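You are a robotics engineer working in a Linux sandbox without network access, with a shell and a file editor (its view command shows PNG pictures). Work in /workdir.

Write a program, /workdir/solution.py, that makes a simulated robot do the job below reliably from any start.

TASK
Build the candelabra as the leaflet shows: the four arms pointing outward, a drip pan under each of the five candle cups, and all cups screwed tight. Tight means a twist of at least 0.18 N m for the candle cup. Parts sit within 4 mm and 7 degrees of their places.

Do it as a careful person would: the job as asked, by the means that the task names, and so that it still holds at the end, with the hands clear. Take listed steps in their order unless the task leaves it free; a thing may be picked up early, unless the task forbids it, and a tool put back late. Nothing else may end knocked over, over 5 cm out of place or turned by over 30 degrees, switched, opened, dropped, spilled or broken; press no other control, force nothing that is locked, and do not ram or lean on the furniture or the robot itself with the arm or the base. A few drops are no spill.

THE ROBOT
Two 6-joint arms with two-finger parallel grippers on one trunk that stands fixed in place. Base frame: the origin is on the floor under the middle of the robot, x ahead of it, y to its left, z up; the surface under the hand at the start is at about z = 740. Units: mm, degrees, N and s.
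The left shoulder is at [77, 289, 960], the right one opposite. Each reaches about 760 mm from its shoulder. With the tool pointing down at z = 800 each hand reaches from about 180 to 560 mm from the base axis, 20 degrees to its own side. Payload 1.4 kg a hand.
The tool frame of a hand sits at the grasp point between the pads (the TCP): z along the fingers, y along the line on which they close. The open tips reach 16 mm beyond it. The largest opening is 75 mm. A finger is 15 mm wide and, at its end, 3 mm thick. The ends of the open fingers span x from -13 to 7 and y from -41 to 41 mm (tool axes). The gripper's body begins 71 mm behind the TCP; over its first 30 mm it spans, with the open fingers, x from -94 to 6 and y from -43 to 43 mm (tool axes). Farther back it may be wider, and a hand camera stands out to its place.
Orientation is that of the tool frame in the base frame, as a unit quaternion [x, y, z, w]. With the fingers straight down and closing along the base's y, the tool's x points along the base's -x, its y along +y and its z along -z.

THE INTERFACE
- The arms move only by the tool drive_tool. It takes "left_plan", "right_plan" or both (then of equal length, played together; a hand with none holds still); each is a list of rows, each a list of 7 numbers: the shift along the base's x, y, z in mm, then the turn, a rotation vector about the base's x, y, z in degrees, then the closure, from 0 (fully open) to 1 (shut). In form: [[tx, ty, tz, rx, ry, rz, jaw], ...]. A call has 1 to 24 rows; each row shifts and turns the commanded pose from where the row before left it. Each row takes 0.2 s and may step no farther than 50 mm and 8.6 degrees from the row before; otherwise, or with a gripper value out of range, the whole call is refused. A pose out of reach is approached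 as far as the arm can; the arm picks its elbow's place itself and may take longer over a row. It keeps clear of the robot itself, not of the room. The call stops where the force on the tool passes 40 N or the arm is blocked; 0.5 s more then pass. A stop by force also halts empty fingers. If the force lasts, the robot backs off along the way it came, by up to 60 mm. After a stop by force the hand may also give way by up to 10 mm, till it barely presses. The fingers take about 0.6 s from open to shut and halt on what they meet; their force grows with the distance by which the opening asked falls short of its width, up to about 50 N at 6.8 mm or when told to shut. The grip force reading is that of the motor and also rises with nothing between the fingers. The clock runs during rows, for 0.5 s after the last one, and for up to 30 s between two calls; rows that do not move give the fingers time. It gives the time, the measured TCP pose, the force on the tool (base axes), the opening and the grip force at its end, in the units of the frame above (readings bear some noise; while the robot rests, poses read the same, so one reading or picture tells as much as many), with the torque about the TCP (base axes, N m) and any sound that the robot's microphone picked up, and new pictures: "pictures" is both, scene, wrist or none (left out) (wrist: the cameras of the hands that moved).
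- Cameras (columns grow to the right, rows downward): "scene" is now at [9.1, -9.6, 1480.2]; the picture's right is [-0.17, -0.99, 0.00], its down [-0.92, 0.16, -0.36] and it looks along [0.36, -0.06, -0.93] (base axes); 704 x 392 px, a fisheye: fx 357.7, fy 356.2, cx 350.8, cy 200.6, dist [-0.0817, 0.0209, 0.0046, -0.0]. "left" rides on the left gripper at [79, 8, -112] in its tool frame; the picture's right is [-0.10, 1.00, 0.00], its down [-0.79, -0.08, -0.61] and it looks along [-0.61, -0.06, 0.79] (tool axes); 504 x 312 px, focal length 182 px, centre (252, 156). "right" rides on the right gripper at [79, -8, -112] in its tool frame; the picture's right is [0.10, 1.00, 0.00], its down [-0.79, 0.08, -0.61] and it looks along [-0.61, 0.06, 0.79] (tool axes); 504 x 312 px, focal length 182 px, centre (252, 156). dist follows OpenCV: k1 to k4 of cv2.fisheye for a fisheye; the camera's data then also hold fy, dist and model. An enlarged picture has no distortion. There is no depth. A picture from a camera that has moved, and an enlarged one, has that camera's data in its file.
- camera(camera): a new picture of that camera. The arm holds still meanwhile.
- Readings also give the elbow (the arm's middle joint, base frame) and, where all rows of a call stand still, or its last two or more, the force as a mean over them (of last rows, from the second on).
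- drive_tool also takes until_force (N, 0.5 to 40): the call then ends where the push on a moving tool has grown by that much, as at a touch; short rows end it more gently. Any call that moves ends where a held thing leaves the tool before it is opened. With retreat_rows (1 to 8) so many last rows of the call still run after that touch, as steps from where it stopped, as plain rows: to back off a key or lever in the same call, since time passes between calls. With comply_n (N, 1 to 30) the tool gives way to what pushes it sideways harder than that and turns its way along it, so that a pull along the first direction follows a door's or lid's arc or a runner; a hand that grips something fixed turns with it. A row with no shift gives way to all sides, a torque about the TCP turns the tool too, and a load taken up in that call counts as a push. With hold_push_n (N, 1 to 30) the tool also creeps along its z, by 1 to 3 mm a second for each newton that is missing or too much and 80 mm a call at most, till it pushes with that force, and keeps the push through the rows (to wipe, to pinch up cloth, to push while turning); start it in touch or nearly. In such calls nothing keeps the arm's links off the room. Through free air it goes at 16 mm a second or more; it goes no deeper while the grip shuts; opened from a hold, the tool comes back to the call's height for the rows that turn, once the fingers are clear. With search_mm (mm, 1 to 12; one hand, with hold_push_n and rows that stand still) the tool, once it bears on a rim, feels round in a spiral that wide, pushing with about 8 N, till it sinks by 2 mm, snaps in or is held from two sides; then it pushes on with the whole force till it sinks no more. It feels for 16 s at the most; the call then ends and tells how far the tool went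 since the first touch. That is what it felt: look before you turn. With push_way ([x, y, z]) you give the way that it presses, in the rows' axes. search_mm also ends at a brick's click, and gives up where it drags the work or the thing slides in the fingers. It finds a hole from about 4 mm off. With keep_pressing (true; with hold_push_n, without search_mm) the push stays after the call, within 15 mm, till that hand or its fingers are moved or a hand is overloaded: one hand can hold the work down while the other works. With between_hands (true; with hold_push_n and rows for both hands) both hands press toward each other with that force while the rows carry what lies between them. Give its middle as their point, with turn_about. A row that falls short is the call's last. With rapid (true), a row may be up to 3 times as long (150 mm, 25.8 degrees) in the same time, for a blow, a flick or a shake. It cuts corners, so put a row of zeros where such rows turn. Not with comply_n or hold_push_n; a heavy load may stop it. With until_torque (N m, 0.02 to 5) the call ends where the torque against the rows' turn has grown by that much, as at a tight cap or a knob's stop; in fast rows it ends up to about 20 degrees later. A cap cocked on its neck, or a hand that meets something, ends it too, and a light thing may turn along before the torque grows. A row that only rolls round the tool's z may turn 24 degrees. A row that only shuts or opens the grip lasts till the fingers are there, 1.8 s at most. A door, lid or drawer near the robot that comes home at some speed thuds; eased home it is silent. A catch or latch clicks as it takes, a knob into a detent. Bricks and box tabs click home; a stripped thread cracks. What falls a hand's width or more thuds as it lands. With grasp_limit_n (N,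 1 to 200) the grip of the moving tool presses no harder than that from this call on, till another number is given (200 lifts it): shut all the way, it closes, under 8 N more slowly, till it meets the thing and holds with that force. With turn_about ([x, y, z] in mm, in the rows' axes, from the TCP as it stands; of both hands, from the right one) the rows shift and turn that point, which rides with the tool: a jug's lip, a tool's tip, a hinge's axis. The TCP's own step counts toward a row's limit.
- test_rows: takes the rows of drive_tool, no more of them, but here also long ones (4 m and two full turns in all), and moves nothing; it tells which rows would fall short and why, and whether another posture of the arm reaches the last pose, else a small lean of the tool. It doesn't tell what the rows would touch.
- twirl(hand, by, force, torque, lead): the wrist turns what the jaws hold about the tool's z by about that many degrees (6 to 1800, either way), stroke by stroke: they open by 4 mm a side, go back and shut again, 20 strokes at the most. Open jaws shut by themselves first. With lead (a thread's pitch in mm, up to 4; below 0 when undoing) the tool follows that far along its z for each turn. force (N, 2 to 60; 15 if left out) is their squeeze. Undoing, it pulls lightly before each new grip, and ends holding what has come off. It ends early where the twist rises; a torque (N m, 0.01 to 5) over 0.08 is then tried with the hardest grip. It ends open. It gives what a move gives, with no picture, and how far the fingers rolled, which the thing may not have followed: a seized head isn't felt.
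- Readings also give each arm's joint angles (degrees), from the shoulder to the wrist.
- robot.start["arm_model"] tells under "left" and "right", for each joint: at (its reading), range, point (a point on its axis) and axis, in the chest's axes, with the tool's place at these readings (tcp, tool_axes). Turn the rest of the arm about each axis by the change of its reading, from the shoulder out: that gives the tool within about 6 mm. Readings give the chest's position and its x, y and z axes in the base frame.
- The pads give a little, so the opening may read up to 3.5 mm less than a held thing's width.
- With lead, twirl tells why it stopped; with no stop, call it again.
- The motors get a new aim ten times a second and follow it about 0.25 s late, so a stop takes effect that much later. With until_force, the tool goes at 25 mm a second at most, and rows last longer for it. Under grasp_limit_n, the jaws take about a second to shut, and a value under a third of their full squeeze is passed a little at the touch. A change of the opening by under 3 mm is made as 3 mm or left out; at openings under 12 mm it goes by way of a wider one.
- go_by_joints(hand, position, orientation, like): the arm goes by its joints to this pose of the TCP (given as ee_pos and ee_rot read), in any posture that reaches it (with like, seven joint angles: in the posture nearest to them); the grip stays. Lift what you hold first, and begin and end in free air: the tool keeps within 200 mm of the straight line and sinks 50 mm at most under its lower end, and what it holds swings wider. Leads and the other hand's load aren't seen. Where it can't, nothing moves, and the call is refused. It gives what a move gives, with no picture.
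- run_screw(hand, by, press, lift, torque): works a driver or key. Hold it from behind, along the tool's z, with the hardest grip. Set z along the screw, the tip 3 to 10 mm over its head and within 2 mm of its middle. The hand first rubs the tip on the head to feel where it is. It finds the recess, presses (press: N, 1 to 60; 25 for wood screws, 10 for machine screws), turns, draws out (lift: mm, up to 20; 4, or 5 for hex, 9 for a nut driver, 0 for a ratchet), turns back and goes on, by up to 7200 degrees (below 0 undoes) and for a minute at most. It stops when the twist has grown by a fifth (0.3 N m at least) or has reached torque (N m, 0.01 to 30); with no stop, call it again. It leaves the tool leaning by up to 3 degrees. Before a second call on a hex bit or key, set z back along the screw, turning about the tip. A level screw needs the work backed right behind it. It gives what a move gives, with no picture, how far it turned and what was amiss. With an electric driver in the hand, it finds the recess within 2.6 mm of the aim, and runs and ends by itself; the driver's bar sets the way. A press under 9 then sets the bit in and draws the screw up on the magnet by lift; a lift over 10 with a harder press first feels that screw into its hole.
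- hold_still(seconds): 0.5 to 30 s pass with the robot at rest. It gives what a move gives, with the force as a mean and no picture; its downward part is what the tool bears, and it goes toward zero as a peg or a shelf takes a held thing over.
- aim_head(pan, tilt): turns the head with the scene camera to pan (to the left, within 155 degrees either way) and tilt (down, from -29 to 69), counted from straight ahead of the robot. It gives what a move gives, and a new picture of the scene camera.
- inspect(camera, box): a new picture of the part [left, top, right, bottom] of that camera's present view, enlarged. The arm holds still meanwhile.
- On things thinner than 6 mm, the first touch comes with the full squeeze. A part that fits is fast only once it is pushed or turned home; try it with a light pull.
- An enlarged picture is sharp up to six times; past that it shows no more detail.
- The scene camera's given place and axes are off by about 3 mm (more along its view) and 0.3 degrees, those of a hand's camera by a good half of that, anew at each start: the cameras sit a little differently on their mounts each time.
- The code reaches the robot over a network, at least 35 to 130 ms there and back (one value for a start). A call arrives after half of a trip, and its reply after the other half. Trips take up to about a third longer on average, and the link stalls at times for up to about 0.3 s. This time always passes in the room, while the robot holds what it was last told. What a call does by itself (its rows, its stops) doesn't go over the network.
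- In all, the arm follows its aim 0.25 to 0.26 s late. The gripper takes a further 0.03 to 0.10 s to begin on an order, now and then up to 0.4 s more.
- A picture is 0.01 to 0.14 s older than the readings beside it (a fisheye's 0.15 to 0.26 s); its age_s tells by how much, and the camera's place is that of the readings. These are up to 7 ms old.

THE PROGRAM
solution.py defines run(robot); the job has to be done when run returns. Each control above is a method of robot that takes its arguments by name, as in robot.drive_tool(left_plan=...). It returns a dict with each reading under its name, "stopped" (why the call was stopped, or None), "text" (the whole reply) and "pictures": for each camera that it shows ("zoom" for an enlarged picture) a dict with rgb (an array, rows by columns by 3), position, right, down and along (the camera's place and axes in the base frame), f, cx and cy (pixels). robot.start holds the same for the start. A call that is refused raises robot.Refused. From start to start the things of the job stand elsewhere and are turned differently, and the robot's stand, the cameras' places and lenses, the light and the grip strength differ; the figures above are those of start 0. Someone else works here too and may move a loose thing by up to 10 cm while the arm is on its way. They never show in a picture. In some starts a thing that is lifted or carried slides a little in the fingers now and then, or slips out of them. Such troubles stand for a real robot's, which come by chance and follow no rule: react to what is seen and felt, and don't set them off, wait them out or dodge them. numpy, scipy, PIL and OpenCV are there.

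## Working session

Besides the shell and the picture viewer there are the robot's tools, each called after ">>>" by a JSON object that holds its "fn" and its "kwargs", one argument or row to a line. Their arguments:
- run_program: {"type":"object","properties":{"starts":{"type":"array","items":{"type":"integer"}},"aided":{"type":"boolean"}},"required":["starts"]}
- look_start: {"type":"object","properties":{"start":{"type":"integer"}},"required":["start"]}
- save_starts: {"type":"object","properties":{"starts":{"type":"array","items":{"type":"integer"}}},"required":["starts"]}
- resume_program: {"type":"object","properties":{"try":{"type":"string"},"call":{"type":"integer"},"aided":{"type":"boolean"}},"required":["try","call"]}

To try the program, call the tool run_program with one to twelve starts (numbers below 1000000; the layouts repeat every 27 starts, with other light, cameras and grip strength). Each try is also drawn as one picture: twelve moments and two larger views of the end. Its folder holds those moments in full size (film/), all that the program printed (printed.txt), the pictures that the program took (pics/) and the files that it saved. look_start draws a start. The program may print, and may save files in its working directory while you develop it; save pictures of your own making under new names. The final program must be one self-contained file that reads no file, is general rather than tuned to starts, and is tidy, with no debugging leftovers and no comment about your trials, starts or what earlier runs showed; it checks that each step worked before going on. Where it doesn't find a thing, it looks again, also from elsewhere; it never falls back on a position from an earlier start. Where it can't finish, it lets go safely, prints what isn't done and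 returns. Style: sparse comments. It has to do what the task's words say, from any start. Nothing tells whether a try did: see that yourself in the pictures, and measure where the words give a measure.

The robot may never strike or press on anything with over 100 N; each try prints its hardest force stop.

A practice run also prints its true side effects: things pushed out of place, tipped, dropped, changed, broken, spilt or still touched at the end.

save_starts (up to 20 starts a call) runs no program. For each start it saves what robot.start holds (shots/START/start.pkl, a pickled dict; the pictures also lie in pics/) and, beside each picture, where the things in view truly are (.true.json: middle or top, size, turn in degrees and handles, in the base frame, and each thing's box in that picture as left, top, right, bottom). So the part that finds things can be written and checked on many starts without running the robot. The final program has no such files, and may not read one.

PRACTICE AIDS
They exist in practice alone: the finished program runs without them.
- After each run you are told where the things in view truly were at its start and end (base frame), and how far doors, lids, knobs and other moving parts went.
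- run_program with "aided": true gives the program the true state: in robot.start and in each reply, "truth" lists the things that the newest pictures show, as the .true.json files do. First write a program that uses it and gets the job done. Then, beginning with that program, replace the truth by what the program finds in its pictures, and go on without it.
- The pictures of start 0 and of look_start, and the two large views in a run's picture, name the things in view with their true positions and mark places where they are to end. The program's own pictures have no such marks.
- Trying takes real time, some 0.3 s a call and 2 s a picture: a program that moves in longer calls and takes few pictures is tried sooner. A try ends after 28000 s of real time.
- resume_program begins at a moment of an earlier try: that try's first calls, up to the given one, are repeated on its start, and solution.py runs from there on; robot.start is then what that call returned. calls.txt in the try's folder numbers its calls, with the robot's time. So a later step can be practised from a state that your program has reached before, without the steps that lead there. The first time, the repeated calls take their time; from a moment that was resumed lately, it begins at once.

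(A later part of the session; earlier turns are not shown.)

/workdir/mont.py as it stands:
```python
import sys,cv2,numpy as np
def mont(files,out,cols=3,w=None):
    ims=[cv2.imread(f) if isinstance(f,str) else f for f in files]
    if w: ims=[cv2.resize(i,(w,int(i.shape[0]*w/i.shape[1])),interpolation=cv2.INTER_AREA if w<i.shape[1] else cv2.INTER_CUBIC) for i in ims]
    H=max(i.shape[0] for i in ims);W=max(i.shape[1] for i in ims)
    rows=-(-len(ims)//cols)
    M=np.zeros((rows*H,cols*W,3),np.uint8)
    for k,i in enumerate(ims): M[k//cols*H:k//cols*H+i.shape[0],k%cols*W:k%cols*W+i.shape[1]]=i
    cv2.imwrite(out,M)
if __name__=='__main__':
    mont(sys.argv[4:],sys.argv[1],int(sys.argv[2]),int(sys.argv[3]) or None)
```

```bash
cd /workdir/dev; cat world.py hand.py
```

```text
TABLE = 740.0


def lever(r, origin, pivot):
    """Takes a shift and turn given in the axes r about the origin to base axes about the pivot."""
    h = np.zeros((6, 6))
    h[:3, :3] = h[3:, 3:] = r
    h[:3, 3:] = np.cross(r.T, pivot - origin).T
    return h


class Belief:
    """One Gaussian over the errors in the poses of all hands, cameras and things."""

    def __init__(self):
        self.cov, self.bodies = np.zeros((0, 0)), []

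    def add(self, body, cov):
        self.bodies.append(body)
        self.cov = block_diag(self.cov, cov)
        return slice(len(self.cov) - len(cov), len(self.cov))

    def fade(self, slot, keep, noise):
        self.cov[slot] *= keep
        self.cov[:, slot] *= keep
        self.cov[slot, slot] += noise

    def update(self, h, info, evidence):
        """Takes in a measurement of h @ errors, given in information form."""
        gain = self.cov @ h.T @ np.linalg.inv(np.eye(6) + info @ h @ self.cov @ h.T)
        self.cov -= gain @ info @ h @ self.cov
        self.cov = (self.cov + self.cov.T) / 2
        change = gain @ evidence
        for body in self.bodies:
            body.correct(change[body.slot])


class Body:
    """Something with an uncertain pose relative to its parent, or to the base."""

    def __init__(self, belief, parent, local, cov, middle=(0, 0, 0)):
        self.belief, self.parent, self.local, self.middle = belief, parent, local, np.array(middle, float)
        self.slot = belief.add(self, cov)

    @property
    def pose(self):
        return self.parent.pose @ self.local if self.parent else self.local

    @property
    def centre(self):
        return apply(self.pose, self.middle)

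    def put(self, parent, local, cov):
        self.parent, self.local = parent, local
        self.belief.fade(self.slot, 0, cov)

    def loosen(self, cov):
        self.belief.fade(self.slot, 1, cov)

    def twist(self, pivot):
        h = self.parent.twist(pivot) if self.parent else np.zeros((6, len(self.belief.cov)))
        h[:, self.slot] += lever(self.parent.pose[:3, :3] if self.parent else np.eye(3), self.centre, pivot)
        return h

    def correct(self, x):
        self.local = shifted(x, apply(self.local, self.middle)) @ self.local


class Thing(Body):
    def __init__(self, belief, kind, local, cov):
        self.kind, self.shape, self.built = kind, SHAPES[kind], False
        super().__init__(belief, None, local, cov, self.shape.middle)

    @property
    def cloud(self):
        return apply(self.pose, self.shape.cloud)


class Camera(Body):
    def __init__(self, robot, belief, name, parent, local, cov):
        super().__init__(belief, parent, local, cov)
        self.robot, self.name, self.lens = robot, name, robot.start["pictures"][name]
        self.size = np.array(self.lens["rgb"].shape[1::-1])

    def pixels(self, p):
        x, lens = apply(inv(self.pose), p), self.lens
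        if lens.get("model") != "fisheye":
            return x[:, :2] / np.maximum(x[:, 2:], 1) * lens["f"] + [lens["cx"], lens["cy"]]
        r = np.hypot(x[:, :1], x[:, 1:2]) + 1e-9
        a = np.arctan2(r, x[:, 2:])
        a = a * np.polyval([*lens["dist"][::-1], 1], a * a)
        return x[:, :2] / r * a * [lens["f"], lens["fy"]] + [lens["cx"], lens["cy"]]

    def view(self, points, margin):
        """An enlarged picture of the points with a margin in mm."""
        u = np.clip(self.pixels(points), 0, self.size)
        margin *= self.lens["f"] / np.linalg.norm(points.mean(0) - self.pose[:3, 3])
        aspect = np.ones(2) if self.name == "scene" else self.size / self.size[1]
        half = np.minimum(aspect * max(((np.ptp(u, axis=0) / 2 + margin) / aspect).max(), 55 if self.name == "scene" else 26), self.size / 2)
        middle = np.clip((u.min(0) + u.max(0)) / 2, half, self.size - half)
        box = np.round(np.r_[middle - half, middle + half]).astype(int).tolist()
        picture = self.robot.inspect(camera=self.name, box=box)["pictures"]["zoom"]
        if self.name == "scene":
            self.parent.local = camera_pose(picture)
        view = View(picture["rgb"], self.pose, picture["f"], picture["cx"], picture["cy"])
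        view.camera = self
        return view


OPEN = 75.0


def hull_planes(corners, count=12):
    planes = np.unique(np.round(ConvexHull(corners).equations, 4), axis=0)
    return planes[np.arange(count) % len(planes)]


def hand_pieces():
    """Convex pieces of the hand in tool axes: their corners, and the finger that each rides on."""
    pieces = []
    for side in (1, -1):
        for pair in ((0, 1), (1, 3), (3, 4), (4, 7)):
            pieces.append(([(x, side * y, z) for z, a, b, i, o in FINGER[list(pair)] for x in (a, b) for y in (i, o)], side))
    for x, y, z in [((-94, 6), 44, (-66, -92)), ((-94, -14), 31, (-92, -115)), ((-76, -13), 31, (-115, -200)),
                    ((-15, 79), 10, (-116, -136)), ((63, 95), 24, (-95, -130)), ((-100, 10), 50, (-200, -300))]:
        pieces.append((list(itertools.product(x, (-y, y), z)), 0))
    return np.array([p for p, _ in pieces], float), np.array([side for _, side in pieces])


CORNERS, RIDES = hand_pieces()
PLANES = np.array([hull_planes(c) for c in CORNERS])


def hand_planes(narrow, wide):
    """The pieces' faces, with the fingers swept between two openings."""
    planes = PLANES.copy()
    slide = planes[..., 1] * RIDES[:, None] / 2
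    planes[..., 3] -= np.maximum(slide * narrow, slide * wide)
    return planes


def hand_gap(at, points, narrow, wide):
    """Roughly the least distance from the hand at that pose to the points."""
    if not len(points):
        return np.inf
    planes = hand_planes(narrow, wide)
    return (planes[..., :3] @ apply(inv(at), points).T + planes[..., 3:]).max(1).min()


def hand_corners(at, width):
    return apply(at, (CORNERS + RIDES[:, None, None] * [0, width / 2, 0]).reshape(-1, 3))


def crossed(planes, points, eye, margin):
    """Which rays from the points to the eye pass through one of the convex pieces."""
    a = planes[..., :3] @ points.T + planes[..., 3:] - margin
    b = (planes[..., :3] @ eye + planes[..., 3] - margin)[..., None]
    t = a / np.where(a == b, 1e-9, a - b)
    enter = np.where(a > 0, np.where(b > 0, 2, t), 0).max(1)
    leave = np.where((a <= 0) & (b > 0), t, 1).min(1)
    return (enter < leave).any(0)


def gap_between(a, b):
    return np.linalg.norm(b[:3, 3] - a[:3, 3]), np.degrees(np.linalg.norm(rotvec(b[:3, :3] @ a[:3, :3].T)))


def raised(t, dz):
    return pose(t[:3, :3], t[:3, 3] + dz * UP)


class Hand(Body):
    """An arm whose true pose is its reading plus joint offsets, sag and a passing rest."""

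    REST = spread(1.2, 0.35)
    JITTER = spread(0.3, 0.12)

    def __init__(self, robot, belief, side):
        self.robot, self.side, self.sign = robot, side, 1 if side == "left" else -1
        self.chain = Chain(robot.start["arm_model"][side], np.array(robot.start["chest position"]))
        self.error, self.opening, self.held = np.zeros(21), OPEN, None
        self.belief, self.parent, self.middle = belief, None, np.zeros(3)
        self.slot = belief.add(self, block_diag(np.eye(6) * 1.8 ** 2, np.eye(6), np.eye(3) * 9, self.REST))
        self.rest = slice(self.slot.stop - 6, self.slot.stop)
        self.take(robot.start)
        mount = inv(self.read) @ camera_pose(robot.start["pictures"][side])
        self.camera = Camera(robot, belief, side, self, mount, spread([1.9, 1.2, 2.1], 0.2))

    def take(self, reply):
        side = self.side
        self.read = pose(Rot.from_quat(reply[side + "_ee_rot"]).as_matrix(), reply[side + "_ee_pos"])
        self.q = np.array(reply[side + "_joint angles"])[JOINTS]
        self.width = reply[side + "_gripper_width"]
        self.force = np.array(reply.get(side + "_mean force", reply[side + "_ft_force"]))
        self.torque = np.array(reply[side + "_torque"])
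        self.basis = self.error_basis(self.q)
        self.correct(0)

    def error_basis(self, q):
        t, points, axes = self.chain.forward(q)
        jac = np.radians(np.vstack([np.cross(axes, t[:3, 3] - points).T, axes.T]))
        load = np.cross(axes, apply(t, np.array([-35, 0, -110])) - points)[:, 2] / 300
        return np.hstack([jac, jac * load, np.eye(6)[:, :3], np.eye(6)])

    def correct(self, x):
        self.error = self.error + x
        self.local = shifted(self.basis @ self.error, self.read[:3, 3]) @ self.read

    def twist(self, pivot):
        h = np.zeros((6, len(self.belief.cov)))
        h[:, self.slot] = lever(np.eye(3), self.local[:3, 3], pivot) @ self.basis
        return h

    def reading_for(self, goal, q):
        x = self.error_basis(q) @ self.error
        return pose(rot(-x[3:]) @ goal[:3, :3], goal[:3, 3] - x[:3])

    def within(self, goal):
        """A quick test that rules out most poses beyond the arm."""
        wrist = apply(goal, np.array([-44.5, 0, -166])) - self.chain.point[0]
        return 150 < np.linalg.norm(wrist - 60 * UP) < 640 and abs(self.seed(goal)[5]) < 110

    def seed(self, goal):
        out = bearing(goal[:3, 3] - 150 * goal[:3, 2] - self.chain.point[0])
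        roll = wrapped(bearing(goal[:3, 1]) - 90 - out)
        return np.array([-self.sign * out, 30, 90, 45, 90, self.sign * np.clip(roll, -110, 110)])

    def joints_for(self, goal, q):
        """The joint readings that put the hand at the goal, or None."""
        for _ in range(2):
            q = self.chain.solve(self.reading_for(goal, q), q)
            if q is None:
                return None
        return q

    def covers(self, points, eye, own):
        back = inv(self.pose)
        planes = hand_planes(self.width, self.width)
        return crossed(planes[:9] if own else planes, apply(back, points), apply(back, eye), 0.6 if own else 3)

    def note(self, reply):
        before = self.read
        self.take(reply)
        mm, deg = gap_between(before, self.read)
        keep = np.exp(-(mm / 200) ** 2 - (deg / 45) ** 2)
        self.correct(np.r_[np.zeros(15), self.error[15:] * (keep - 1)])
        self.belief.fade(self.rest, keep, (1 - keep ** 2) * self.REST + min(1, mm / 10 + deg / 2) * self.JITTER)
        return reply

    def play(self, rows, **options):
        for i in range(0, len(rows), 24):
            plan = [[*map(float, row), float(np.clip(1 - self.opening / OPEN, 0, 1))] for row in rows[i:i + 24]]
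            reply = self.note(self.robot.drive_tool(**{self.side + "_plan": plan}, **options))
            if reply["stopped"]:
                return reply["stopped"]
        return None

    def follow(self, readings, mm, deg, **options):
        """Steps from the present reading through the given ones, so a steady sag is made up for."""
        rows = []
        for a, b in zip([self.read, *readings], readings):
            step = np.r_[b[:3, 3] - a[:3, 3], np.degrees(rotvec(b[:3, :3] @ a[:3, :3].T))]
            count = int(np.ceil(max(np.linalg.norm(step[:3]) / mm, np.linalg.norm(step[3:]) / deg, 0.01)))
            rows += [step / count] * count
        return self.play(rows, **options)

    def move(self, *goals, mm=12, deg=4, **options):
        readings, q = [], self.q
        for goal in goals:
            solved = self.joints_for(goal, q)
            q = q if solved is None else solved
            readings.append(self.reading_for(goal, q))
        return self.follow(readings, mm, deg, **options)

    def settle(self, goal, mm, deg=0.7, tries=4, point=(0, 0, 0)):
        for _ in range(tries):
            off = np.linalg.norm(apply(goal, np.array(point)) - apply(self.pose, np.array(point)))
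            if off < mm and gap_between(self.pose, goal)[1] < deg or self.force[2] > 4.5:
                break
            self.move(goal, mm=6)

    def grip(self, opening, **options):
        self.opening = opening
        return self.play([np.zeros(6)] * 3, **options)
```

```bash
cd /workdir/dev; cat bench.py rec.py x1.py x4.py dbg.py mk.sh
```

```text
# Where the pads take an upright part: x and z on it, how far the tips go below that, and its width there.
GRIPS = {
    "foot": [(0, 150, 13, 5.6)], "stem": [(0, 18, 10, 30.4)], "bead": [(0, 11, 7, 35)], "hub": [(0, 15, 10, 47)],
    "neck": [(0, 16.5, 7, 22.2)], "pan": [(0, 12, 7.5, 48)], "cup": [(0, 25, 12, 29)],
    "arm": [(32, 15, 9, 7.2), (26, 18, 11, 7.2), (39, 14, 8, 7.2), (21, 23, 12, 7.2)],
}
LEANS = {"foot": 20, "stem": 40, "bead": 32, "hub": 22, "arm": 22, "neck": 20, "pan": 15, "cup": 0}
ON_TABLE = spread([1.5, 1.5, 0.2], [0.1, 0.1, 3])


class Failed(Exception):
    pass


def grasp_pose(contact, below, heading, lean):
    """The tool pose with the contact in the middle of the pads and the tips that far below it."""
    c, s = np.cos(np.radians(lean)), np.sin(np.radians(lean))
    up = (below - c - 4 * abs(s)) / (c + 0.35 * s)
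    r = tool_rot(heading, lean)
    return pose(r, contact - r @ [1 - 0.35 * up, 0, 15 - up])


def bearing(v):
    return np.degrees(np.arctan2(v[1], v[0]))


def wrapped(deg):
    return (deg + 180) % 360 - 180


def aligned(t, axis):
    """The pose turned the least so that its z lies along the axis."""
    c = np.cross(t[:3, 2], axis)
    return pose(rot(c / (np.linalg.norm(c) + 1e-9) * np.arctan2(np.linalg.norm(c), t[:3, 2] @ axis)) @ t[:3, :3], t[:3, 3])


def standoff(t, height=62):
    return pose(t[:3, :3], t[:3, 3] + height * (UP - 0.6 * t[:3, 2] * [1, 1, 0]))


class Bench:
    """The robot and what it knows of the table."""

    def __init__(self, robot):
        self.robot, self.belief, self.things = robot, Belief(), []
        self.hands = [Hand(robot, self.belief, side) for side in ("left", "right")]
        head = Body(self.belief, None, camera_pose(robot.start["pictures"]["scene"]), spread(0, 0))
        self.scene = Camera(robot, self.belief, "scene", head, np.eye(4), spread([1.8, 1.8, 3], 0.2))
        self.leaflet, self.site = np.zeros((0, 3)), np.array([345, 0, TABLE])

    def other(self, hand):
        return self.hands[hand is self.hands[0]]

    def blind(self, points, view):
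        return np.any([h.covers(points, view.at[:3, 3], h.camera is view.camera) for h in self.hands], 0)

    def picture(self, camera, points, margin):
        view = camera.view(points, margin)
        view.blind = self.blind
        return view

    def match(self, view, body, group=None, least=0.55):
        """Lays a body over a picture; a good fit corrects it and the camera."""
        view.at, pivot = view.camera.pose, body.centre
        h = body.twist(pivot) - view.camera.twist(pivot)
        prior = h @ self.belief.cov @ h.T * 1.5 + spread(0.4, 0.4)
        others = [] if group else [(t.shape, t.pose) for t in self.things if t is not body]
        fit = locate([view], group or [(body.shape, body.pose)], pivot, prior, others)
        fit.good = fit.quality > least and fit.support > 4 and fit.x @ np.linalg.solve(prior, fit.x) < 30
        if fit.good:
            sharp = np.linalg.inv(fit.cov)
            info = sharp - np.linalg.inv(prior)
            # Errors of the shape and of the edges do not average out.
            trust = 1 / (1 + np.trace(info[:3, :3]) * (0.1 ** 2 + (0.3 / view.scale(pivot)) ** 2) / 2)
            self.belief.update(h, trust * info, trust * sharp @ fit.x)
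        return fit

    def look(self, camera, thing, margin=8):
        return self.match(self.picture(camera, thing.cloud, margin), thing)

    def calibrate(self, hand):
        group = [(finger(s), hand.pose @ pose(np.eye(3), [0, s * hand.width / 2, 0])) for s in (1, -1)]
        view = hand.camera.view(np.vstack([apply(t, shape.cloud) for shape, t in group]), 2)
        return self.match(view, hand, group, 0.4)

    def obstacles(self, near, reach, skip=()):
        clouds = [t.cloud for t in self.things if t not in skip and np.linalg.norm(t.centre - near) < reach + t.shape.radius]
        return np.vstack([self.leaflet, *clouds])

    def clearance(self, hand, at, width):
        """How far the hand and its load would be from everything else."""
        held = hand.held
        points = self.obstacles(at[:3, 3], 260, [held])
        corners = hand_corners(at, width)
        other = self.other(hand)
        gap = min(hand_gap(at, points, width, width), corners[:, 2].min() - TABLE,
                  hand_gap(other.pose, corners, other.width, other.width) - 25,
                  hand_gap(at, hand_corners(other.pose, other.width), width, width) - 25)
        if held:
            load = apply(at @ held.local, held.shape.cloud)
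            points = points[np.linalg.norm(points - load.mean(0), axis=1) < held.shape.radius + 70]
            gap = min(gap, load[:, 2].min() - TABLE, cKDTree(load).query(points)[0].min() if len(points) else gap)
        return gap

    def reachable(self, hand, goal):
        q = hand.joints_for(goal, hand.seed(goal))
        return q if q is not None and (np.abs(q - hand.chain.range.T).min(0) > [5, 5, 15, 5, 5, 5]).all() else None

    def lifted(self, hand, t, height):
        """Joints for a pose at least that high, drawn in toward the shoulder as far as it takes."""
        inward = (hand.chain.point[0] - t[:3, 3]) * [1, 1, 0]
        for share in (0, 0.08, 0.16, 0.25, 0.35):
            q = self.reachable(hand, pose(t[:3, :3], t[:3, 3] + share * inward + max(0, height - t[2, 3]) * UP))
            if q is not None:
                return q
        return None

    def travel(self, hand, goal):
        """Goes to the goal by the lowest clear way."""
        end = hand.joints_for(goal, hand.seed(goal))
        if end is None:
            raise Failed("out of reach")
        width = max(hand.width, hand.opening)
        first, last = (self.clearance(hand, t, width) for t in (hand.pose, goal))
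        best = None
        for height in TABLE + np.array([0, 90, 130, 180, 230, 270, 310]):
            stops = [hand.q, *(self.lifted(hand, t, height) for t in (hand.pose, goal) if t[2, 3] < height), end]
            stops = [q for q in stops if q is not None]
            way = [a + (b - a) * s for a, b in zip(stops, stops[1:])
                   for s in np.linspace(0, 1, int(np.abs(b - a).max() / 3.5) + 2)[1:]]
            readings = [hand.chain.forward(q)[0] for q in way]
            lack = 0
            for q, reading in zip(way, readings):
                at = shifted(hand.error_basis(q) @ hand.error, reading[:3, 3]) @ reading
                wanted = min(22, first - 3 + 0.2 * gap_between(at, hand.pose)[0], last - 3 + 0.2 * gap_between(at, goal)[0])
                lack = max(lack, wanted - self.clearance(hand, at, width))
            if best is None or lack < best[0]:
                best = lack, readings
            if lack <= 0:
                break
        if best[0] > 12:
            raise Failed("no clear way")
        if hand.follow(best[1], 32, 7):
            raise Failed("stopped on the way")
        hand.settle(goal, 2.5, 1.2)

    def park(self, hand):
        place = np.array([280, 290 * hand.sign, TABLE + 235])
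        goal = pose(tool_rot(bearing(self.site - place), 40), place)
        if gap_between(hand.pose, goal)[0] > 15:
            self.travel(hand, goal)

    def rate(self, hand, poses, narrow, wide, skip):
        """The cost of working through these poses, with the fingers between two openings."""
        points = self.obstacles(poses[0][:3, 3], 280, [skip])
        gap = min(hand_gap(t, points, narrow, wide) for t in poses)
        if gap < 1.5 or hand_corners(poses[0], wide)[64:, 2].min() < TABLE + 9:
            return np.inf
        joints = [self.reachable(hand, t) for t in (poses[-1], poses[0])]
        if joints[0] is None or joints[1] is None:
            return np.inf
        room = min((np.abs(q - hand.chain.range.T).min(0) - [0, 0, 15, 0, 0, 0]).min() for q in joints)
        return 60 / gap + max(0, 14 - room) * 0.6

    def turn_cost(self, hand, t):
        return abs(hand.seed(t)[5]) / 25

    def grasps(self, hand, thing):
        """Ways to take a thing: a first cost, the tool pose and the thing's width there."""
        t, found = thing.pose, []
        for x, z, below, width in GRIPS[thing.kind]:
            contact = apply(t, np.array([x, 0, z]))
            for lean in range(0, 46, 5):
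                for heading in range(0, 360, 10) if thing.shape.round else bearing(t[:3, 0]) + np.array([0, 180]):
                    tool = grasp_pose(contact, below, heading, lean)
                    cost = abs(lean - LEANS[thing.kind]) / 6 + self.turn_cost(hand, tool)
                    if not thing.shape.round:
                        body = thing.cloud
                        gap = min(hand_gap(tool @ pose(np.eye(3), [d, 0, 0]), body, width - 1, width) for d in (-2, 2))
                        cost += np.inf if gap < -1.2 else 0
                    found.append((cost, tool, width))
        return sorted((g for g in found if g[0] < np.inf and hand.within(g[1])), key=lambda g: g[0])

    def endings(self, hand, thing, hold, width, goal):
        """The cheapest way to bring a thing, held so, to the goal: its cost and its pose there."""
        best = np.inf, None
        ends = [(self.turn_cost(hand, end @ inv(hold)), end) for end in goal.poses]
        for cost, end in sorted(ends, key=lambda e: e[0]):
            tool = end @ inv(hold)
            if cost < best[0] and hand.within(tool):
                cost += self.rate(hand, [raised(tool, h) for h in goal.heights], width, min(OPEN, width + 12), thing)
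                best = min(best, (cost, end), key=lambda e: e[0])
        return best

    def plan(self, thing, goal):
        """The cheapest grasp that serves both here and at the goal."""
        best = None
        for hand in self.hands:
            known = {}
            for cost, tool, width in self.grasps(hand, thing):
                if best and cost + 2 > best.cost:
                    break
                hold = inv(tool) @ thing.pose
                key = tuple(np.round(hold[:3, 2 if thing.shape.round else 0:], 1).ravel())
                if key in known and known[key] == np.inf:
                    continue
                poses = [standoff(tool, h) for h in (0, 20, 40, 62)]
                cost += self.rate(hand, poses, width, min(OPEN, width + 16), thing)
                if cost < (best.cost if best else np.inf):
                    if key not in known:
                        known[key] = self.endings(hand, thing, hold, width, goal)[0]
                    if cost + known[key] < (best.cost if best else np.inf):
                        best = Plan(cost + known[key], hand, hold, width)
        return best


Plan = namedtuple("Plan", "cost hand hold width")
Goal = namedtuple("Goal", "poses heights")


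import pickle, time, json, builtins
TM=[]; T0=time.time(); REPLAY=None
def seq(fn):
    with open(fn,'rb') as f:
        while True:
            try: yield pickle.load(f)
            except EOFError: return
def strip(r):
    r=dict(r); r['pictures']={k:{a:(b if a!='rgb' else cv2.imencode('.png',b[...,::-1])[1]) for a,b in p.items()} for k,p in (r.get('pictures') or {}).items()}; return r
def unstrip(r):
    r=dict(r); r['pictures']={k:{a:(b if a!='rgb' else cv2.imdecode(b,1)[...,::-1].copy()) for a,b in p.items()} for k,p in r['pictures'].items()}; return r
class Rec:
    def __init__(s,robot):
        s.r=robot; s.Refused=robot.Refused; s.n=0; s.clock=0; s.f=open('log.seq','wb'); s.left=0; s.start=robot.start
        if REPLAY: s.old=seq('/workdir/runs/%s/log.seq'%REPLAY[0]); s.left=REPLAY[1]; s.start=unstrip(next(s.old)[2])
        pickle.dump(('start',{},strip(s.start)),s.f)
    def __getattr__(s,name):
        def g(**kw):
            t0=time.time(); c0=s.clock
            if s.n<s.left:
                e=next(s.old); r=unstrip(e[2]); assert e[0]==name,(s.n,name,e[0])
            else: r=getattr(s.r,name)(**kw); TM.append((name,time.time()-t0,r.get('clock',c0)-c0))
            s.n+=1; s.clock=r.get('clock',s.clock); s.last=r; pickle.dump((name,kw,strip(r)),s.f); s.f.flush()
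            if r.get('stopped'): print('   STOP',s.n,name,r['stopped'][:150])
            if 'heard' in r: print('   HEARD',s.n,r['heard'])
            return r
        return g
def dump():
    print('real %.0f cpu %.0f'%(time.time()-T0,time.process_time()),{n:(sum(a==n for a,_,_ in TM),round(sum(b for a,b,_ in TM if a==n)),round(sum(c for a,_,c in TM if a==n))) for n in {a for a,_,_ in TM}})
np.set_printoptions(suppress=True,precision=2,linewidth=170)
def draw(view,group,others=(),im=None,k=1.0,col=(0,0,255)):
    if im is None: im=cv2.resize(view.rgb[...,::-1],None,fx=k,fy=k,interpolation=cv2.INTER_CUBIC)
    p,d,l=view.edges(group,others)
    for a,b in zip(view.project(p-d*l[:,None]*.25),view.project(p+d*l[:,None]*.25)):
        cv2.line(im,tuple(int(v) for v in ((a+.5)*k-.5)*16),tuple(int(v) for v in ((b+.5)*k-.5)*16),col,1,cv2.LINE_AA,4)
    return im
K={'candelabra foot':'foot','chased stem':'stem','blue bead':'bead','arm hub':'hub','flanged neck':'neck','scrolled arm':'arm','drip pan':'pan','candle cup':'cup'}
import builtins
DBG=open('dbg.txt','w')
def print(*a): builtins.print(*a,file=DBG,flush=True)
Z=lambda z,x=0,a=0:pose(rz(a),rz(a)@[x,0,z])
class X(Bench):
    def match(s,view,body,group=None,least=.55):
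        f=Bench.match(s,view,body,group,least)
        print('     m',s.robot.n,view.camera.name,getattr(body,'kind','fingers'),'q%.2f n%.0f'%(f.quality,f.support),f.x[:3],np.degrees(f.x[3:]),'' if f.good else 'BAD')
        view.at=view.camera.pose
        if not group: view.im=draw(view,[(body.shape,body.pose if f.good else f.move@body.pose)],[(t.shape,t.pose) for t in s.things if t is not body],getattr(view,'im',None),col=(0,0,255) if f.good else (255,0,255)); cv2.imwrite('v%03d.jpg'%s.robot.n,view.im)
        return f
    def near(s,kind,x,y): return min((t for t in s.things if t.kind==kind),key=lambda t:np.linalg.norm(t.centre[:2]-[x,y]))
    def pick(s,t,p,force=25):
        hand=p.hand; s.park(s.other(hand)); h0=t.pose@inv(p.hold)
        def G(): return pose(h0[:3,:3],h0[:3,3]+t.centre-c0) if t.shape.round else t.pose@inv(p.hold)
        c0=t.centre
        hand.opening=min(OPEN,p.width+16); s.travel(hand,standoff(G()))
        s.look(hand.camera,t,22); hand.move(standoff(G(),20),standoff(G(),3)); 
        s.look(hand.camera,t); hand.settle(G(),1.2)
        local=inv(hand.pose)@t.pose; hand.grip(0,grasp_limit_n=force); print(' grip',t.kind,hand.width,hand.force)
        t.put(hand,local,spread([1.2,.8,1.2],[1.5,3,1.5])); hand.held=t
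        T=hand.pose.copy(); hand.move(raised(T,20),standoff(T)); print(' lift',hand.force)
        s.look(hand.camera,t)
    def release(s,hand,parent,local,cov,up=62):
        t=hand.held; hand.grip(min(OPEN,hand.width+14)); hand.held=None; t.put(parent,local,cov)
        hand.move(raised(hand.pose,up))
    def align(s,hand,parent,seat,entry,end):
        t=hand.held; other=s.other(hand)
        def G(h):
            S=parent.pose@seat; r=aligned(end,S[:3,2])[:3,:3] if t.shape.round else S[:3,:3]
            return pose(r,S[:3,3]+h*S[:3,2])@inv(t.local)
        def err():
            e=inv(parent.pose@seat)@t.pose; return (parent.pose@seat)[:3,:3]@e[:3,3], np.degrees(rotvec(e[:3,:3] if t.kind=='arm' else (inv(aligned(e,UP))@e)[:3,:3]))
        s.travel(hand,G(entry+32))
        built=[b for b in s.things if b.built]
        v=s.picture(hand.camera,np.vstack([b.cloud for b in built]),10)
        for b in built: s.match(v,b)
        tip=lambda:apply(parent.pose@seat,np.array([[0,0,entry],[0,0,entry-25]]))
        def near(v):
            for b in built:
                if np.linalg.norm(b.cloud-tip()[0],axis=1).min()<30: s.match(v,b)
        near(s.picture(hand.camera,tip(),25))
        hand.settle(G(entry+7),1); s.look(hand.camera,t); near(s.picture(hand.camera,tip(),35)); print('  own',*err())
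        v=s.picture(other.camera,np.vstack([tip(),t.cloud]),35); near(v); s.match(v,t); print('  both',*err())
        hand.settle(G(entry+2.5),.5,point=t.local[:3,3]); print('  set',*err())
        return G,err
    def build(s,t,parent,seat,entry):
        S=parent.pose@seat; goal=Goal([S@Z(0,0,a) for a in range(0,360,10)] if t.shape.round else [S],(0,entry/2,entry+7,entry+32))
        t0=time.time(); p=s.plan(t,goal); print('plan',s.robot.n,t.kind,p and (p.cost,p.hand.side,np.degrees(np.arccos(-p.hold[2,2])),p.hold[:3,3]),time.time()-t0)
        if not p: return
        s.pick(t,p); hand=p.hand; c,end=s.endings(hand,t,t.local,p.width,goal)
        G,err=s.align(hand,parent,seat,entry,end)
        for k in range(30):
            h0=err()[0][2]; h=max(h0-(5 if k<2 else 10),-4); hand.move(G(h),mm=3 if k<2 else 6); print('  in',s.robot.n,*err(),hand.force)
            if h0-err()[0][2]<1.5 and hand.force[2]>1 or hand.force[2]>4: break
        s.look(s.other(hand).camera,t,25)
        if t.kind=='cup': return hand,G,err
        local=seat.copy(); 
        if t.shape.round: local[:3,:3]=aligned(inv(parent.pose)@t.pose,UP)[:3,:3]
        s.release(hand,parent,local,spread([.35,.35,.7],[.6,1.2,1.5]),50); t.built=True; s.look(hand.camera,t)
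def setup(robot,truth=None):
    b=X(robot)
    for t in truth or robot.start['truth']:
        k=K.get(t['name'])
        if not k: continue
        T=pose(rz(t['yaw']),[*t['centre'][:2],740])
        if k=='arm': T=T@pose(np.eye(3),[-33.3,0,0])
        b.things.append(Thing(b.belief,k,T,ON_TABLE))
    for h in b.hands: b.calibrate(h)
    return b
def run(robot):
    robot=Rec(robot)
    try: main(robot)
    finally: dump(); builtins.print(open('dbg.txt').read()[-300:])
def main(robot):
    s0=pickle.load(open('/workdir/shots/0/start.pkl','rb')); now=robot.start
    robot.start=dict(s0); b=X(robot); L,R=b.hands
    for t in json.load(open('/workdir/shots/0/pics/000_scene.true.json'))['things']:
        k=K[t['name']]; T=pose(rz(t['yaw']),[*t['centre'][:2],740])
        b.things.append(Thing(b.belief,k,T@Z(0,-33.3 if k=='arm' else 0),ON_TABLE))
    b.things.append(Thing(b.belief,'cup',pose(np.eye(3),[415,114,740]),ON_TABLE)); b.things.append(Thing(b.belief,'rack',pose(rz(90),[400,220,740]),ON_TABLE*9))
    foot=b.near('foot',0,0); foot.local=pose(np.eye(3),[348,-2,740]); foot.built=True
    for k,z,a in (('stem',34,0),('bead',79,0),('hub',97,-31)): t=b.near(k,0,0); t.put(foot,Z(z,0,a),spread(.35,[.5,.5,1])); t.built=True
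    hub=t
    for h in b.hands: h.take(now); h.opening=h.width; b.calibrate(h)
    L.move(raised(L.pose,10))
    b.park(R)
    for h in b.hands:
        v=b.picture(h.camera,foot.cloud,100)
        for t in [foot,b.near('pan',333,-146),b.near('neck',0,0),hub]: b.match(v,t)
    free=[0,90,180,270]; arms=[]
    for x,y in (292,217),(369,349),(432,279),(510,131):
        t=b.near('arm',x,y); c={a:b.plan(t,Goal([hub.pose@Z(2,SOCKET,a)],(0,12,31,56))) for a in free}; print('arm',{a:p and round(p.cost,1) for a,p in c.items()})
        c={a:p.cost for a,p in c.items() if p}
        if not c: continue
        a=min(c,key=c.get); free.remove(a); b.build(t,hub,Z(2,SOCKET,a),24); arms.append(t)
    b.build(b.near('neck',0,0),foot,Z(130.4),49.6)
    b.build(b.near('pan',333,-146),foot,Z(166.4),13.6)
    cup=b.near('cup',415,114); hand,G,err=b.build(cup,foot,Z(171.1),8.9); more(robot,b,hand,cup,foot,err)
REPLAY=('012_start0',183)
import sys,os,json,time,pickle
from ld import *
def use(*mods):
    mods=("head",)+mods
    g=sys._getframe(1).f_globals
    for m in mods: exec(compile(open(f'/workdir/dev/{m}.py').read(),f'{m}.py','exec'),g)
def draw(view,group,others=(),im=None,k=1.0,col=(0,0,255)):
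    if im is None: im=cv2.resize(view.rgb[...,::-1],None,fx=k,fy=k,interpolation=cv2.INTER_CUBIC)
    p,d,l=view.edges(group,others)
    for a,b in zip(view.project(p-d*l[:,None]*.25),view.project(p+d*l[:,None]*.25)):
        cv2.line(im,tuple(int(v) for v in ((a+.5)*k-.5)*16),tuple(int(v) for v in ((b+.5)*k-.5)*16),col,1,cv2.LINE_AA,4)
    return im
#!/bin/bash
cd /workdir/dev; cat head.py kin.py shapes.py > ../solution.py; printf '\n\n' >> ../solution.py; cat vision.py parts.py world.py hand.py "$@" >> ../solution.py; python3 -m py_compile ../solution.py
```

>>> {"fn": "resume_program", "kwargs": {
  "try": "012_start0",
  "call": 354,
  "aided": true
}}

```text
start 0: the program ran to its end; ended at 598 s after 73 calls; force stops 0; side effects: cb cup2 is still touched; picture: runs/013_start0/film.png
truly, at the start (base frame, mm): candelabra foot middle [499.0, 8.0, 830.0], turned -80.0 degrees; chased stem middle [501.0, 292.0, 762.0], turned 85.0 degrees; blue bead middle [353.0, 26.0, 749.0], turned 118.0 degrees; arm hub middle [615.0, 312.0, 753.0], turned 19.0 degrees; flanged neck middle [321.0, 112.0, 758.0], turned -18.0 degrees; scrolled arm middle [510.0, 131.0, 766.0], turned 48.0 degrees; drip pan middle [410.0, -184.0, 746.0], turned -93.0 degrees; scrolled arm middle [292.0, 217.0, 766.0], turned -91.0 degrees; drip pan middle [333.0, -146.0, 746.0], turned -94.0 degrees; scrolled arm middle [369.0, 349.0, 766.0], turned 91.0 degrees; drip pan middle [349.0, -363.0, 746.0], turned -25.0 degrees; scrolled arm middle [432.0, 279.0, 766.0], turned 2.0 degrees; drip pan middle [538.0, -139.0, 746.0], turned -68.0 degrees; drip pan middle [442.0, -301.0, 746.0], turned 140.0 degrees; candle cup middle [583.0, -273.0, 756.0], turned 173.0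 degrees; candle cup middle [600.0, 16.0, 756.0], turned 60.0 degrees
truly, at the end (base frame, mm): candelabra foot middle [348.0, -2.0, 830.0], turned -82.0 degrees; chased stem middle [348.0, -2.0, 796.0], turned 52.0 degrees; blue bead middle [348.0, -2.0, 828.0], turned 121.0 degrees; arm hub middle [348.0, -3.0, 850.0], turned -30.0 degrees; flanged neck middle [348.0, -3.0, 889.0], turned -32.0 degrees; scrolled arm middle [373.0, 39.0, 865.0], turned 59.0 degrees; drip pan middle [410.0, -184.0, 746.0], turned -93.0 degrees; drip pan middle [348.0, -3.0, 913.0], turned -103.0 degrees; scrolled arm middle [390.0, -27.0, 865.0], turned -31.0 degrees; drip pan middle [349.0, -363.0, 746.0], turned -25.0 degrees; scrolled arm middle [432.0, 279.0, 766.0], turned 2.0 degrees; drip pan middle [538.0, -139.0, 746.0], turned -68.0 degrees; drip pan middle [442.0, -301.0, 746.0], turned 140.0 degrees; candle cup middle [583.0, -273.0, 756.0], turned 173.0 degrees; candle cup middle [600.0, 16.0, 756.0], turned 60.0 degrees; candle cup middle [348.0, -2.0, 928.0], turned -143.0 degrees
0 h-116.9 [  0.06  -0.41 171.43] [ 1.8 -3.2  0. ] [-0.01  0.05  0.19] 26.3 [([348.0, -2.0, 830.0], -82.0)]
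  seen 256 t598.0 h-116.9 [  0.06  -0.41 171.43] [ 1.8 -3.2  0. ] [-0.01  0.05  0.19] 26.3 [([348.0, -2.0, 830.0], -82.0)]
real 1080 cpu 37 {'drive_tool': (67, 508, 149), 'inspect': (6, 8, 0)}
```

```bash
cd /workdir/runs/013_start0; sed -n '/NOW/,$p' dbg.txt | cut -c1-200; ls
```

```text
NOW 183 [45.2 33.9 67.2 70.1 90.3  3.4] -39.46353567753807
[-140, -135, -130, -125, -120, -115, -110, -105, -100, -95, -90, -85, -80, -75, -70, -65, -60, -55, -50, -45, -40, -35, -30, -25, -20, -15, -10, -5, 0, 5, 10, 15, 20, 25, 30, 35, 40, 45, 50]
[-160, -155, -150, -145, -140, -135, -130, -125, -120, -115, -110, -105, -100, -95, -90, -85, -80, -75, -70, -65, -60, -55, -50, -45, -40, -35, -30, -25, -20, -15, -10, -5, 0, 5, 10, 15, 20, 25, 30, 3
turn 184 t480.9 h-99.7 [  0.51  -0.48 175.72] [ 1.6 -0.8  5.4] [-0.05  0.12  0.04] 26.6 [([348.0, -2.0, 830.0], -82.0)]
  seen 185 t480.9 h-99.7 [  0.51  -0.48 175.72] [ 1.6 -0.8  5.4] [-0.05  0.12  0.04] 26.6 [([348.0, -2.0, 830.0], -82.0)]
 back 187 t483.8 h4.7 [  0.54  -1.76 176.4 ] [ 0.8 -1.7  1.1] [-0.01  0.   -0.04] 37.4 [([348.0, -2.0, 830.0], -82.0)]
 shut 188 t485.1 h4.8 [ -0.05   0.44 175.79] [-1.72  1.42 -0.26] [-0.08 -0.01 -0.02] 26.3 [([348.0, -2.0, 830.0], -82.0)]
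turn 189 t488.5 h-99.5 [  0.38   0.43 175.52] [-1.5  1.9  0.4] [0.06 0.08 0.05] 26.3 [([348.0, -2.0, 830.0], -82.0)]
 back 191 t491.2 h4.5 [  0.15  -2.21 176.18] [-2.2  1.   1. ] [-0.05  0.   -0.01] 38.2 [([348.0, -2.0, 830.0], -82.0)]
 shut 192 t492.6 h4.7 [ -0.24   0.39 175.22] [ 0.7  -0.69  1.03] [ 0.04  0.   -0.02] 26.3 [([348.0, -2.0, 830.0], -82.0)]
turn 193 t496.0 h-99.6 [  0.3    0.57 175.35] [-1.9  2.6 -0.6] [ 0.01 -0.1   0.05] 26.3 [([348.0, -2.0, 830.0], -82.0)]
 back 195 t498.7 h4.6 [  0.9   -1.44 175.54] [ 2.4 -1.8  0.9] [0.02 0.03 0.  ] 38.2 [([348.0, -2.0, 830.0], -82.0)]
 shut 196 t500.1 h4.8 [  0.26   0.65 174.73] [-0.19  0.08  0.28] [0.   0.01 0.02] 26.6 [([348.0, -2.0, 830.0], -82.0)]
turn 197 t503.5 h-99.4 [  0.46   0.58 174.79] [-1.7  1.9 -0.1] [ 0.   -0.1   0.05] 26.6 [([348.0, -2.0, 830.0], -82.0)]
  seen 198 t503.5 h-99.4 [  0.46   0.58 174.79] [-1.7  1.9 -0.1] [ 0.   -0.1   0.05] 26.6 [([348.0, -2.0, 830.0], -82.0)]
 back 200 t506.1 h4.4 [ -0.36  -1.92 175.98] [0.  0.4 0.1] [-0.01  0.03 -0.01] 38.5 [([348.0, -2.0, 830.0], -82.0)]
 shut 201 t507.4 h4.4 [ -0.48   0.57 175.55] [ 0.77 -0.85  0.65] [ 0.13  0.02 -0.01] 26.3 [([348.0, -2.0, 830.0], -82.0)]
turn 202 t510.8 h-98.9 [  0.46   1.25 175.1 ] [ 2.5 -0.9  2.4] [0.01 0.1  0.04] 26.3 [([348.0, -2.0, 830.0], -82.0)]
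 back 204 t513.5 h4.8 [ -0.29  -3.07 175.52] [ 2.7 -3.1  0.2] [ 0.02  0.   -0.01] 38.2 [([348.0, -2.0, 830.0], -82.0)]
 shut 205 t514.9 h4.6 [ -1.45   0.06 175.1 ] [ 1.39 -1.24  0.28] [0.06 0.02 0.03] 26.6 [([348.0, -2.0, 830.0], -82.0)]
turn 206 t518.3 h-99.1 [  0.42   2.12 174.91] [-0.6  1.9 -0.7] [0.04 0.09 0.07] 26.6 [([348.0, -2.0, 830.0], -82.0)]
 back 208 t521.0 h4.4 [  0.47  -2.1  175.73] [ 1.9 -0.7  0.3] [ 0.    0.03 -0.03] 38.5 [([348.0, -2.0, 830.0], -82.0)]
 shut 209 t522.2 h4.3 [ -0.86   0.07 175.15] [-0.43  0.48  0.14] [-0.04  0.04 -0.01] 26.6 [([348.0, -2.0, 830.0], -82.0)]
turn 210 t525.7 h-99.5 [  0.47   1.42 174.75] [ 3.4 -2.1  2.6] [-0.04  0.14 -0.04] 26.3 [([348.0, -2.0, 830.0], -82.0)]
  seen 211 t525.7 h-99.5 [  0.47   1.42 174.75] [ 3.4 -2.1  2.6] [-0.04  0.14 -0.04] 26.3 [([348.0, -2.0, 830.0], -82.0)]
 back 213 t528.6 h4.7 [  0.9   -1.68 174.86] [ 2.  -3.1  0.4] [ 0.02  0.03 -0.02] 38.5 [([348.0, -2.0, 830.0], -82.0)]
 shut 214 t529.9 h4.6 [ -0.06   0.03 175.69] [-0.35  0.41  0.64] [-0.02  0.08  0.06] 26.6 [([348.0, -2.0, 830.0], -82.0)]
turn 215 t533.3 h-99.5 [  0.4    0.09 174.96] [-1.8  3.4  0.9] [-0.06 -0.02  0.01] 26.6 [([348.0, -2.0, 830.0], -82.0)]
 back 217 t536.0 h4.4 [  0.54  -2.16 174.62] [-1.7  2.6 -0.9] [ 0.   -0.01 -0.05] 37.4 [([348.0, -2.0, 830.0], -82.0)]
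 shut 218 t537.2 h4.5 [ -0.01   0.09 174.45] [-0.8   0.73 -0.18] [ 0.12 -0.04 -0.04] 26.3 [([348.0, -2.0, 830.0], -82.0)]
turn 219 t540.6 h-99.4 [  0.22   0.04 174.59] [ 1.4 -0.3 -0.2] [-0.03 -0.01  0.09] 26.3 [([348.0, -2.0, 830.0], -82.0)]
 back 221 t543.3 h4.4 [ -0.1   -1.86 175.37] [-3.1  1.1 -0.5] [-0.06 -0.01 -0.02] 38.2 [([348.0, -2.0, 830.0], -82.0)]
 shut 222 t544.5 h4.3 [ -1.22  -0.03 174.77] [ 0.52 -0.7   0.6 ] [-0.15 -0.05  0.02] 26.6 [([348.0, -2.0, 830.0], -82.0)]
turn 223 t548.0 h-99.2 [  0.7    1.53 174.61] [-2.8  4.  -0.9] [-0.01 -0.19  0.01] 26.3 [([348.0, -2.0, 830.0], -82.0)]
  seen 224 t548.0 h-99.2 [  0.7    1.53 174.61] [-2.8  4.  -0.9] [-0.01 -0.19  0.01] 26.3 [([348.0, -2.0, 830.0], -82.0)]
 back 226 t550.8 h4.8 [ -0.2   -1.74 174.17] [ 2.3 -1.9  0.3] [-0.03  0.    0.  ] 38.5 [([348.0, -2.0, 830.0], -82.0)]
 shut 227 t552.2 h4.9 [ -1.26   0.59 173.68] [ 0.11 -0.21  0.11] [0.09 0.03 0.06] 26.6 [([348.0, -2.0, 830.0], -82.0)]
turn 228 t555.6 h-99.6 [  0.42   1.55 172.9 ] [-2.9  2.9  0.8] [-0.03 -0.11  0.  ] 26.6 [([348.0, -2.0, 830.0], -82.0)]
 back 230 t558.3 h4.7 [  0.49  -2.65 173.81] [ 1.  -1.7  0.2] [-0.03  0.    0.  ] 37.4 [([348.0, -2.0, 830.0], -82.0)]
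 shut 231 t559.7 h4.7 [  0.51   0.05 173.75] [-0.24  0.33  0.44] [ 0.07  0.   -0.01] 26.3 [([348.0, -2.0, 830.0], -82.0)]
turn 232 t563.1 h-99.5 [  0.42  -0.1  173.03] [-1.6  2.5 -0.3] [-0.01  0.01  0.02] 26.3 [([348.0, -2.0, 830.0], -82.0)]
 back 234 t565.8 h4.8 [ -0.27  -1.24 173.93] [-2.2  2.2 -0.1] [ 0.01 -0.02  0.03] 38.2 [([348.0, -2.0, 830.0], -82.0)]
 shut 235 t567.2 h5.0 [ -1.58  -0.17 172.67] [ 0.79 -1.17  0.44] [-0.14 -0.01  0.01] 26.3 [([348.0, -2.0, 830.0], -82.0)]
turn 236 t570.5 h-99.6 [  0.69   2.08 172.56] [-2.   2.7 -0.4] [ 0.02 -0.19  0.02] 26.3 [([348.0, -2.0, 830.0], -82.0)]
  seen 237 t570.5 h-99.6 [  0.69   2.08 172.56] [-2.   2.7 -0.4] [ 0.02 -0.19  0.02] 26.3 [([348.0, -2.0, 830.0], -82.0)]
 back 239 t573.5 h4.6 [  1.41  -2.33 173.44] [ 1.8 -1.7  0.9] [ 0.04  0.03 -0.02] 38.2 [([348.0, -2.0, 830.0], -82.0)]
 shut 240 t574.8 h4.8 [  0.6    0.17 172.26] [ 0.54 -0.33  0.51] [0.04 0.01 0.03] 26.6 [([348.0, -2.0, 830.0], -82.0)]
turn 241 t578.2 h-99.4 [ -0.11  -0.51 172.24] [-0.4  1.5  0.4] [0.   0.05 0.03] 26.6 [([348.0, -2.0, 830.0], -82.0)]
 back 243 t580.9 h4.5 [ -0.62  -0.66 171.17] [ 2.1 -3.1  1.4] [-0.01  0.    0.  ] 38.5 [([348.0, -2.0, 830.0], -82.0)]
 shut 244 t582.5 h4.8 [ -0.78   0.45 170.87] [-0.83  0.48  0.02] [-0.05  0.01  0.03] 26.3 [([348.0, -2.0, 830.0], -82.0)]
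turn 245 t585.9 h-99.1 [  0.4    1.54 170.69] [0.  0.8 0.1] [0.06 0.   0.1 ] 26.3 [([348.0, -2.0, 830.0], -82.0)]
 back 247 t588.6 h4.2 [ -0.89  -1.84 171.49] [ 2.6 -2.  -0.1] [0.   0.01 0.  ] 38.2 [([348.0, -2.0, 830.0], -82.0)]
 shut 248 t589.8 h4.3 [ -0.73   0.6  171.63] [-0.3   0.22  0.49] [ 0.07 -0.01 -0.01] 26.3 [([348.0, -2.0, 830.0], -82.0)]
turn 249 t593.1 h-98.8 [  0.36  -3.6  171.45] [-0.3 -1.7  2. ] [-0.03 -0.03  0.16] 26.6 [([348.0, -2.0, 830.0], -82.0)]
  more 250 t593.9 h-102.0 [  1.26  -1.83 171.51] [ 2.2 -2.3  1.3] [0.   0.02 0.08] 26.3 [([348.0, -2.0, 830.0], -82.0)]
  more 251 t594.7 h-105.3 [  0.98  -1.39 171.44] [ 1.9 -2.2  1.1] [0.01 0.08 0.08] 26.3 [([348.0, -2.0, 830.0], -82.0)]
  more 252 t595.4 h-107.9 [  0.64  -1.13 171.54] [ 0.2 -2.1  0.1] [-0.01 -0.04  0.13] 26.3 [([348.0, -2.0, 830.0], -82.0)]
  more 253 t596.2 h-110.8 [ -0.36  -1.86 171.26] [ 1.7 -2.3  0.1] [-0.02  0.05  0.2 ] 25.9 [([348.0, -2.0, 830.0], -82.0)]
  more 254 t597.2 h-113.8 [  0.21  -0.75 171.07] [-1.7 -0.3  0.2] [-0.05 -0.1   0.18] 25.9 [([348.0, -2.0, 830.0], -82.0)]
  more 255 t598.0 h-116.9 [  0.06  -0.41 171.43] [ 1.8 -3.2  0. ] [-0.01  0.05  0.19] 26.3 [([348.0, -2.0, 830.0], -82.0)]
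  seen 256 t598.0 h-116.9 [  0.06  -0.41 171.43] [ 1.8 -3.2  0. ] [-0.01  0.05  0.19] 26.3 [([348.0, -2.0, 830.0], -82.0)]
real 1080 cpu 37 {'drive_tool': (67, 508, 149), 'inspect': (6, 8, 0)}
calls.txt
dbg.txt
film
film.png
log.seq
pics
printed.txt
solution.py
v004.jpg
v005.jpg
v010.jpg
v012.jpg
v016.jpg
v018.jpg
v019.jpg
v022.jpg
v023.jpg
v024.jpg
v032.jpg
v035.jpg
v041.jpg
v043.jpg
v047.jpg
v049.jpg
v050.jpg
v055.jpg
v056.jpg
v057.jpg
v067.jpg
v070.jpg
v074.jpg
v076.jpg
v080.jpg
v082.jpg
v083.jpg
v087.jpg
v088.jpg
v089.jpg
v097.jpg
v100.jpg
v106.jpg
v108.jpg
v112.jpg
v114.jpg
v115.jpg
v117.jpg
v118.jpg
v119.jpg
v131.jpg
v134.jpg
v139.jpg
v141.jpg
v146.jpg
v148.jpg
v149.jpg
v152.jpg
v153.jpg
v154.jpg
v160.jpg
v163.jpg
v166.jpg
v168.jpg
v172.jpg
v174.jpg
v175.jpg
v177.jpg
v178.jpg
v179.jpg
v183.jpg
```

```bash
cd /workdir/runs/013_start0; ls pics | tail -14; ls film; cd /workdir; python3 mont.py /tmp/a.png 3 504 $(ls runs/013_start0/pics/*.png | tail -6); cat runs/013_start0/printed.txt | tail -5; tail -5 runs/013_start0/calls.txt
```

```text
398_zoom.json
398_zoom.png
401_zoom.json
401_zoom.png
414_zoom.json
414_zoom.png
428_zoom.json
428_zoom.png
442_zoom.json
442_zoom.png
456_zoom.json
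456_zoom.png
476_zoom.json
476_zoom.png
00_190s.png
01_216s.png
02_244s.png
03_258s.png
04_294s.png
05_330s.png
06_367s.png
07_408s.png
08_481s.png
09_507s.png
10_563s.png
11_598s.png
0 h-116.9 [  0.06  -0.41 171.43] [ 1.8 -3.2  0. ] [-0.01  0.05  0.19] 26.3 [([348.0, -2.0, 830.0], -82.0)]
  seen 256 t598.0 h-116.9 [  0.06  -0.41 171.43] [ 1.8 -3.2  0. ] [-0.01  0.05  0.19] 26.3 [([348.0, -2.0, 830.0], -82.0)]
real 1080 cpu 37 {'drive_tool': (67, 508, 149), 'inspect': (6, 8, 0)}

423 595.4 s drive_tool
424 596.2 s drive_tool
425 597.2 s drive_tool
426 598.0 s drive_tool
427 598.1 s inspect
```

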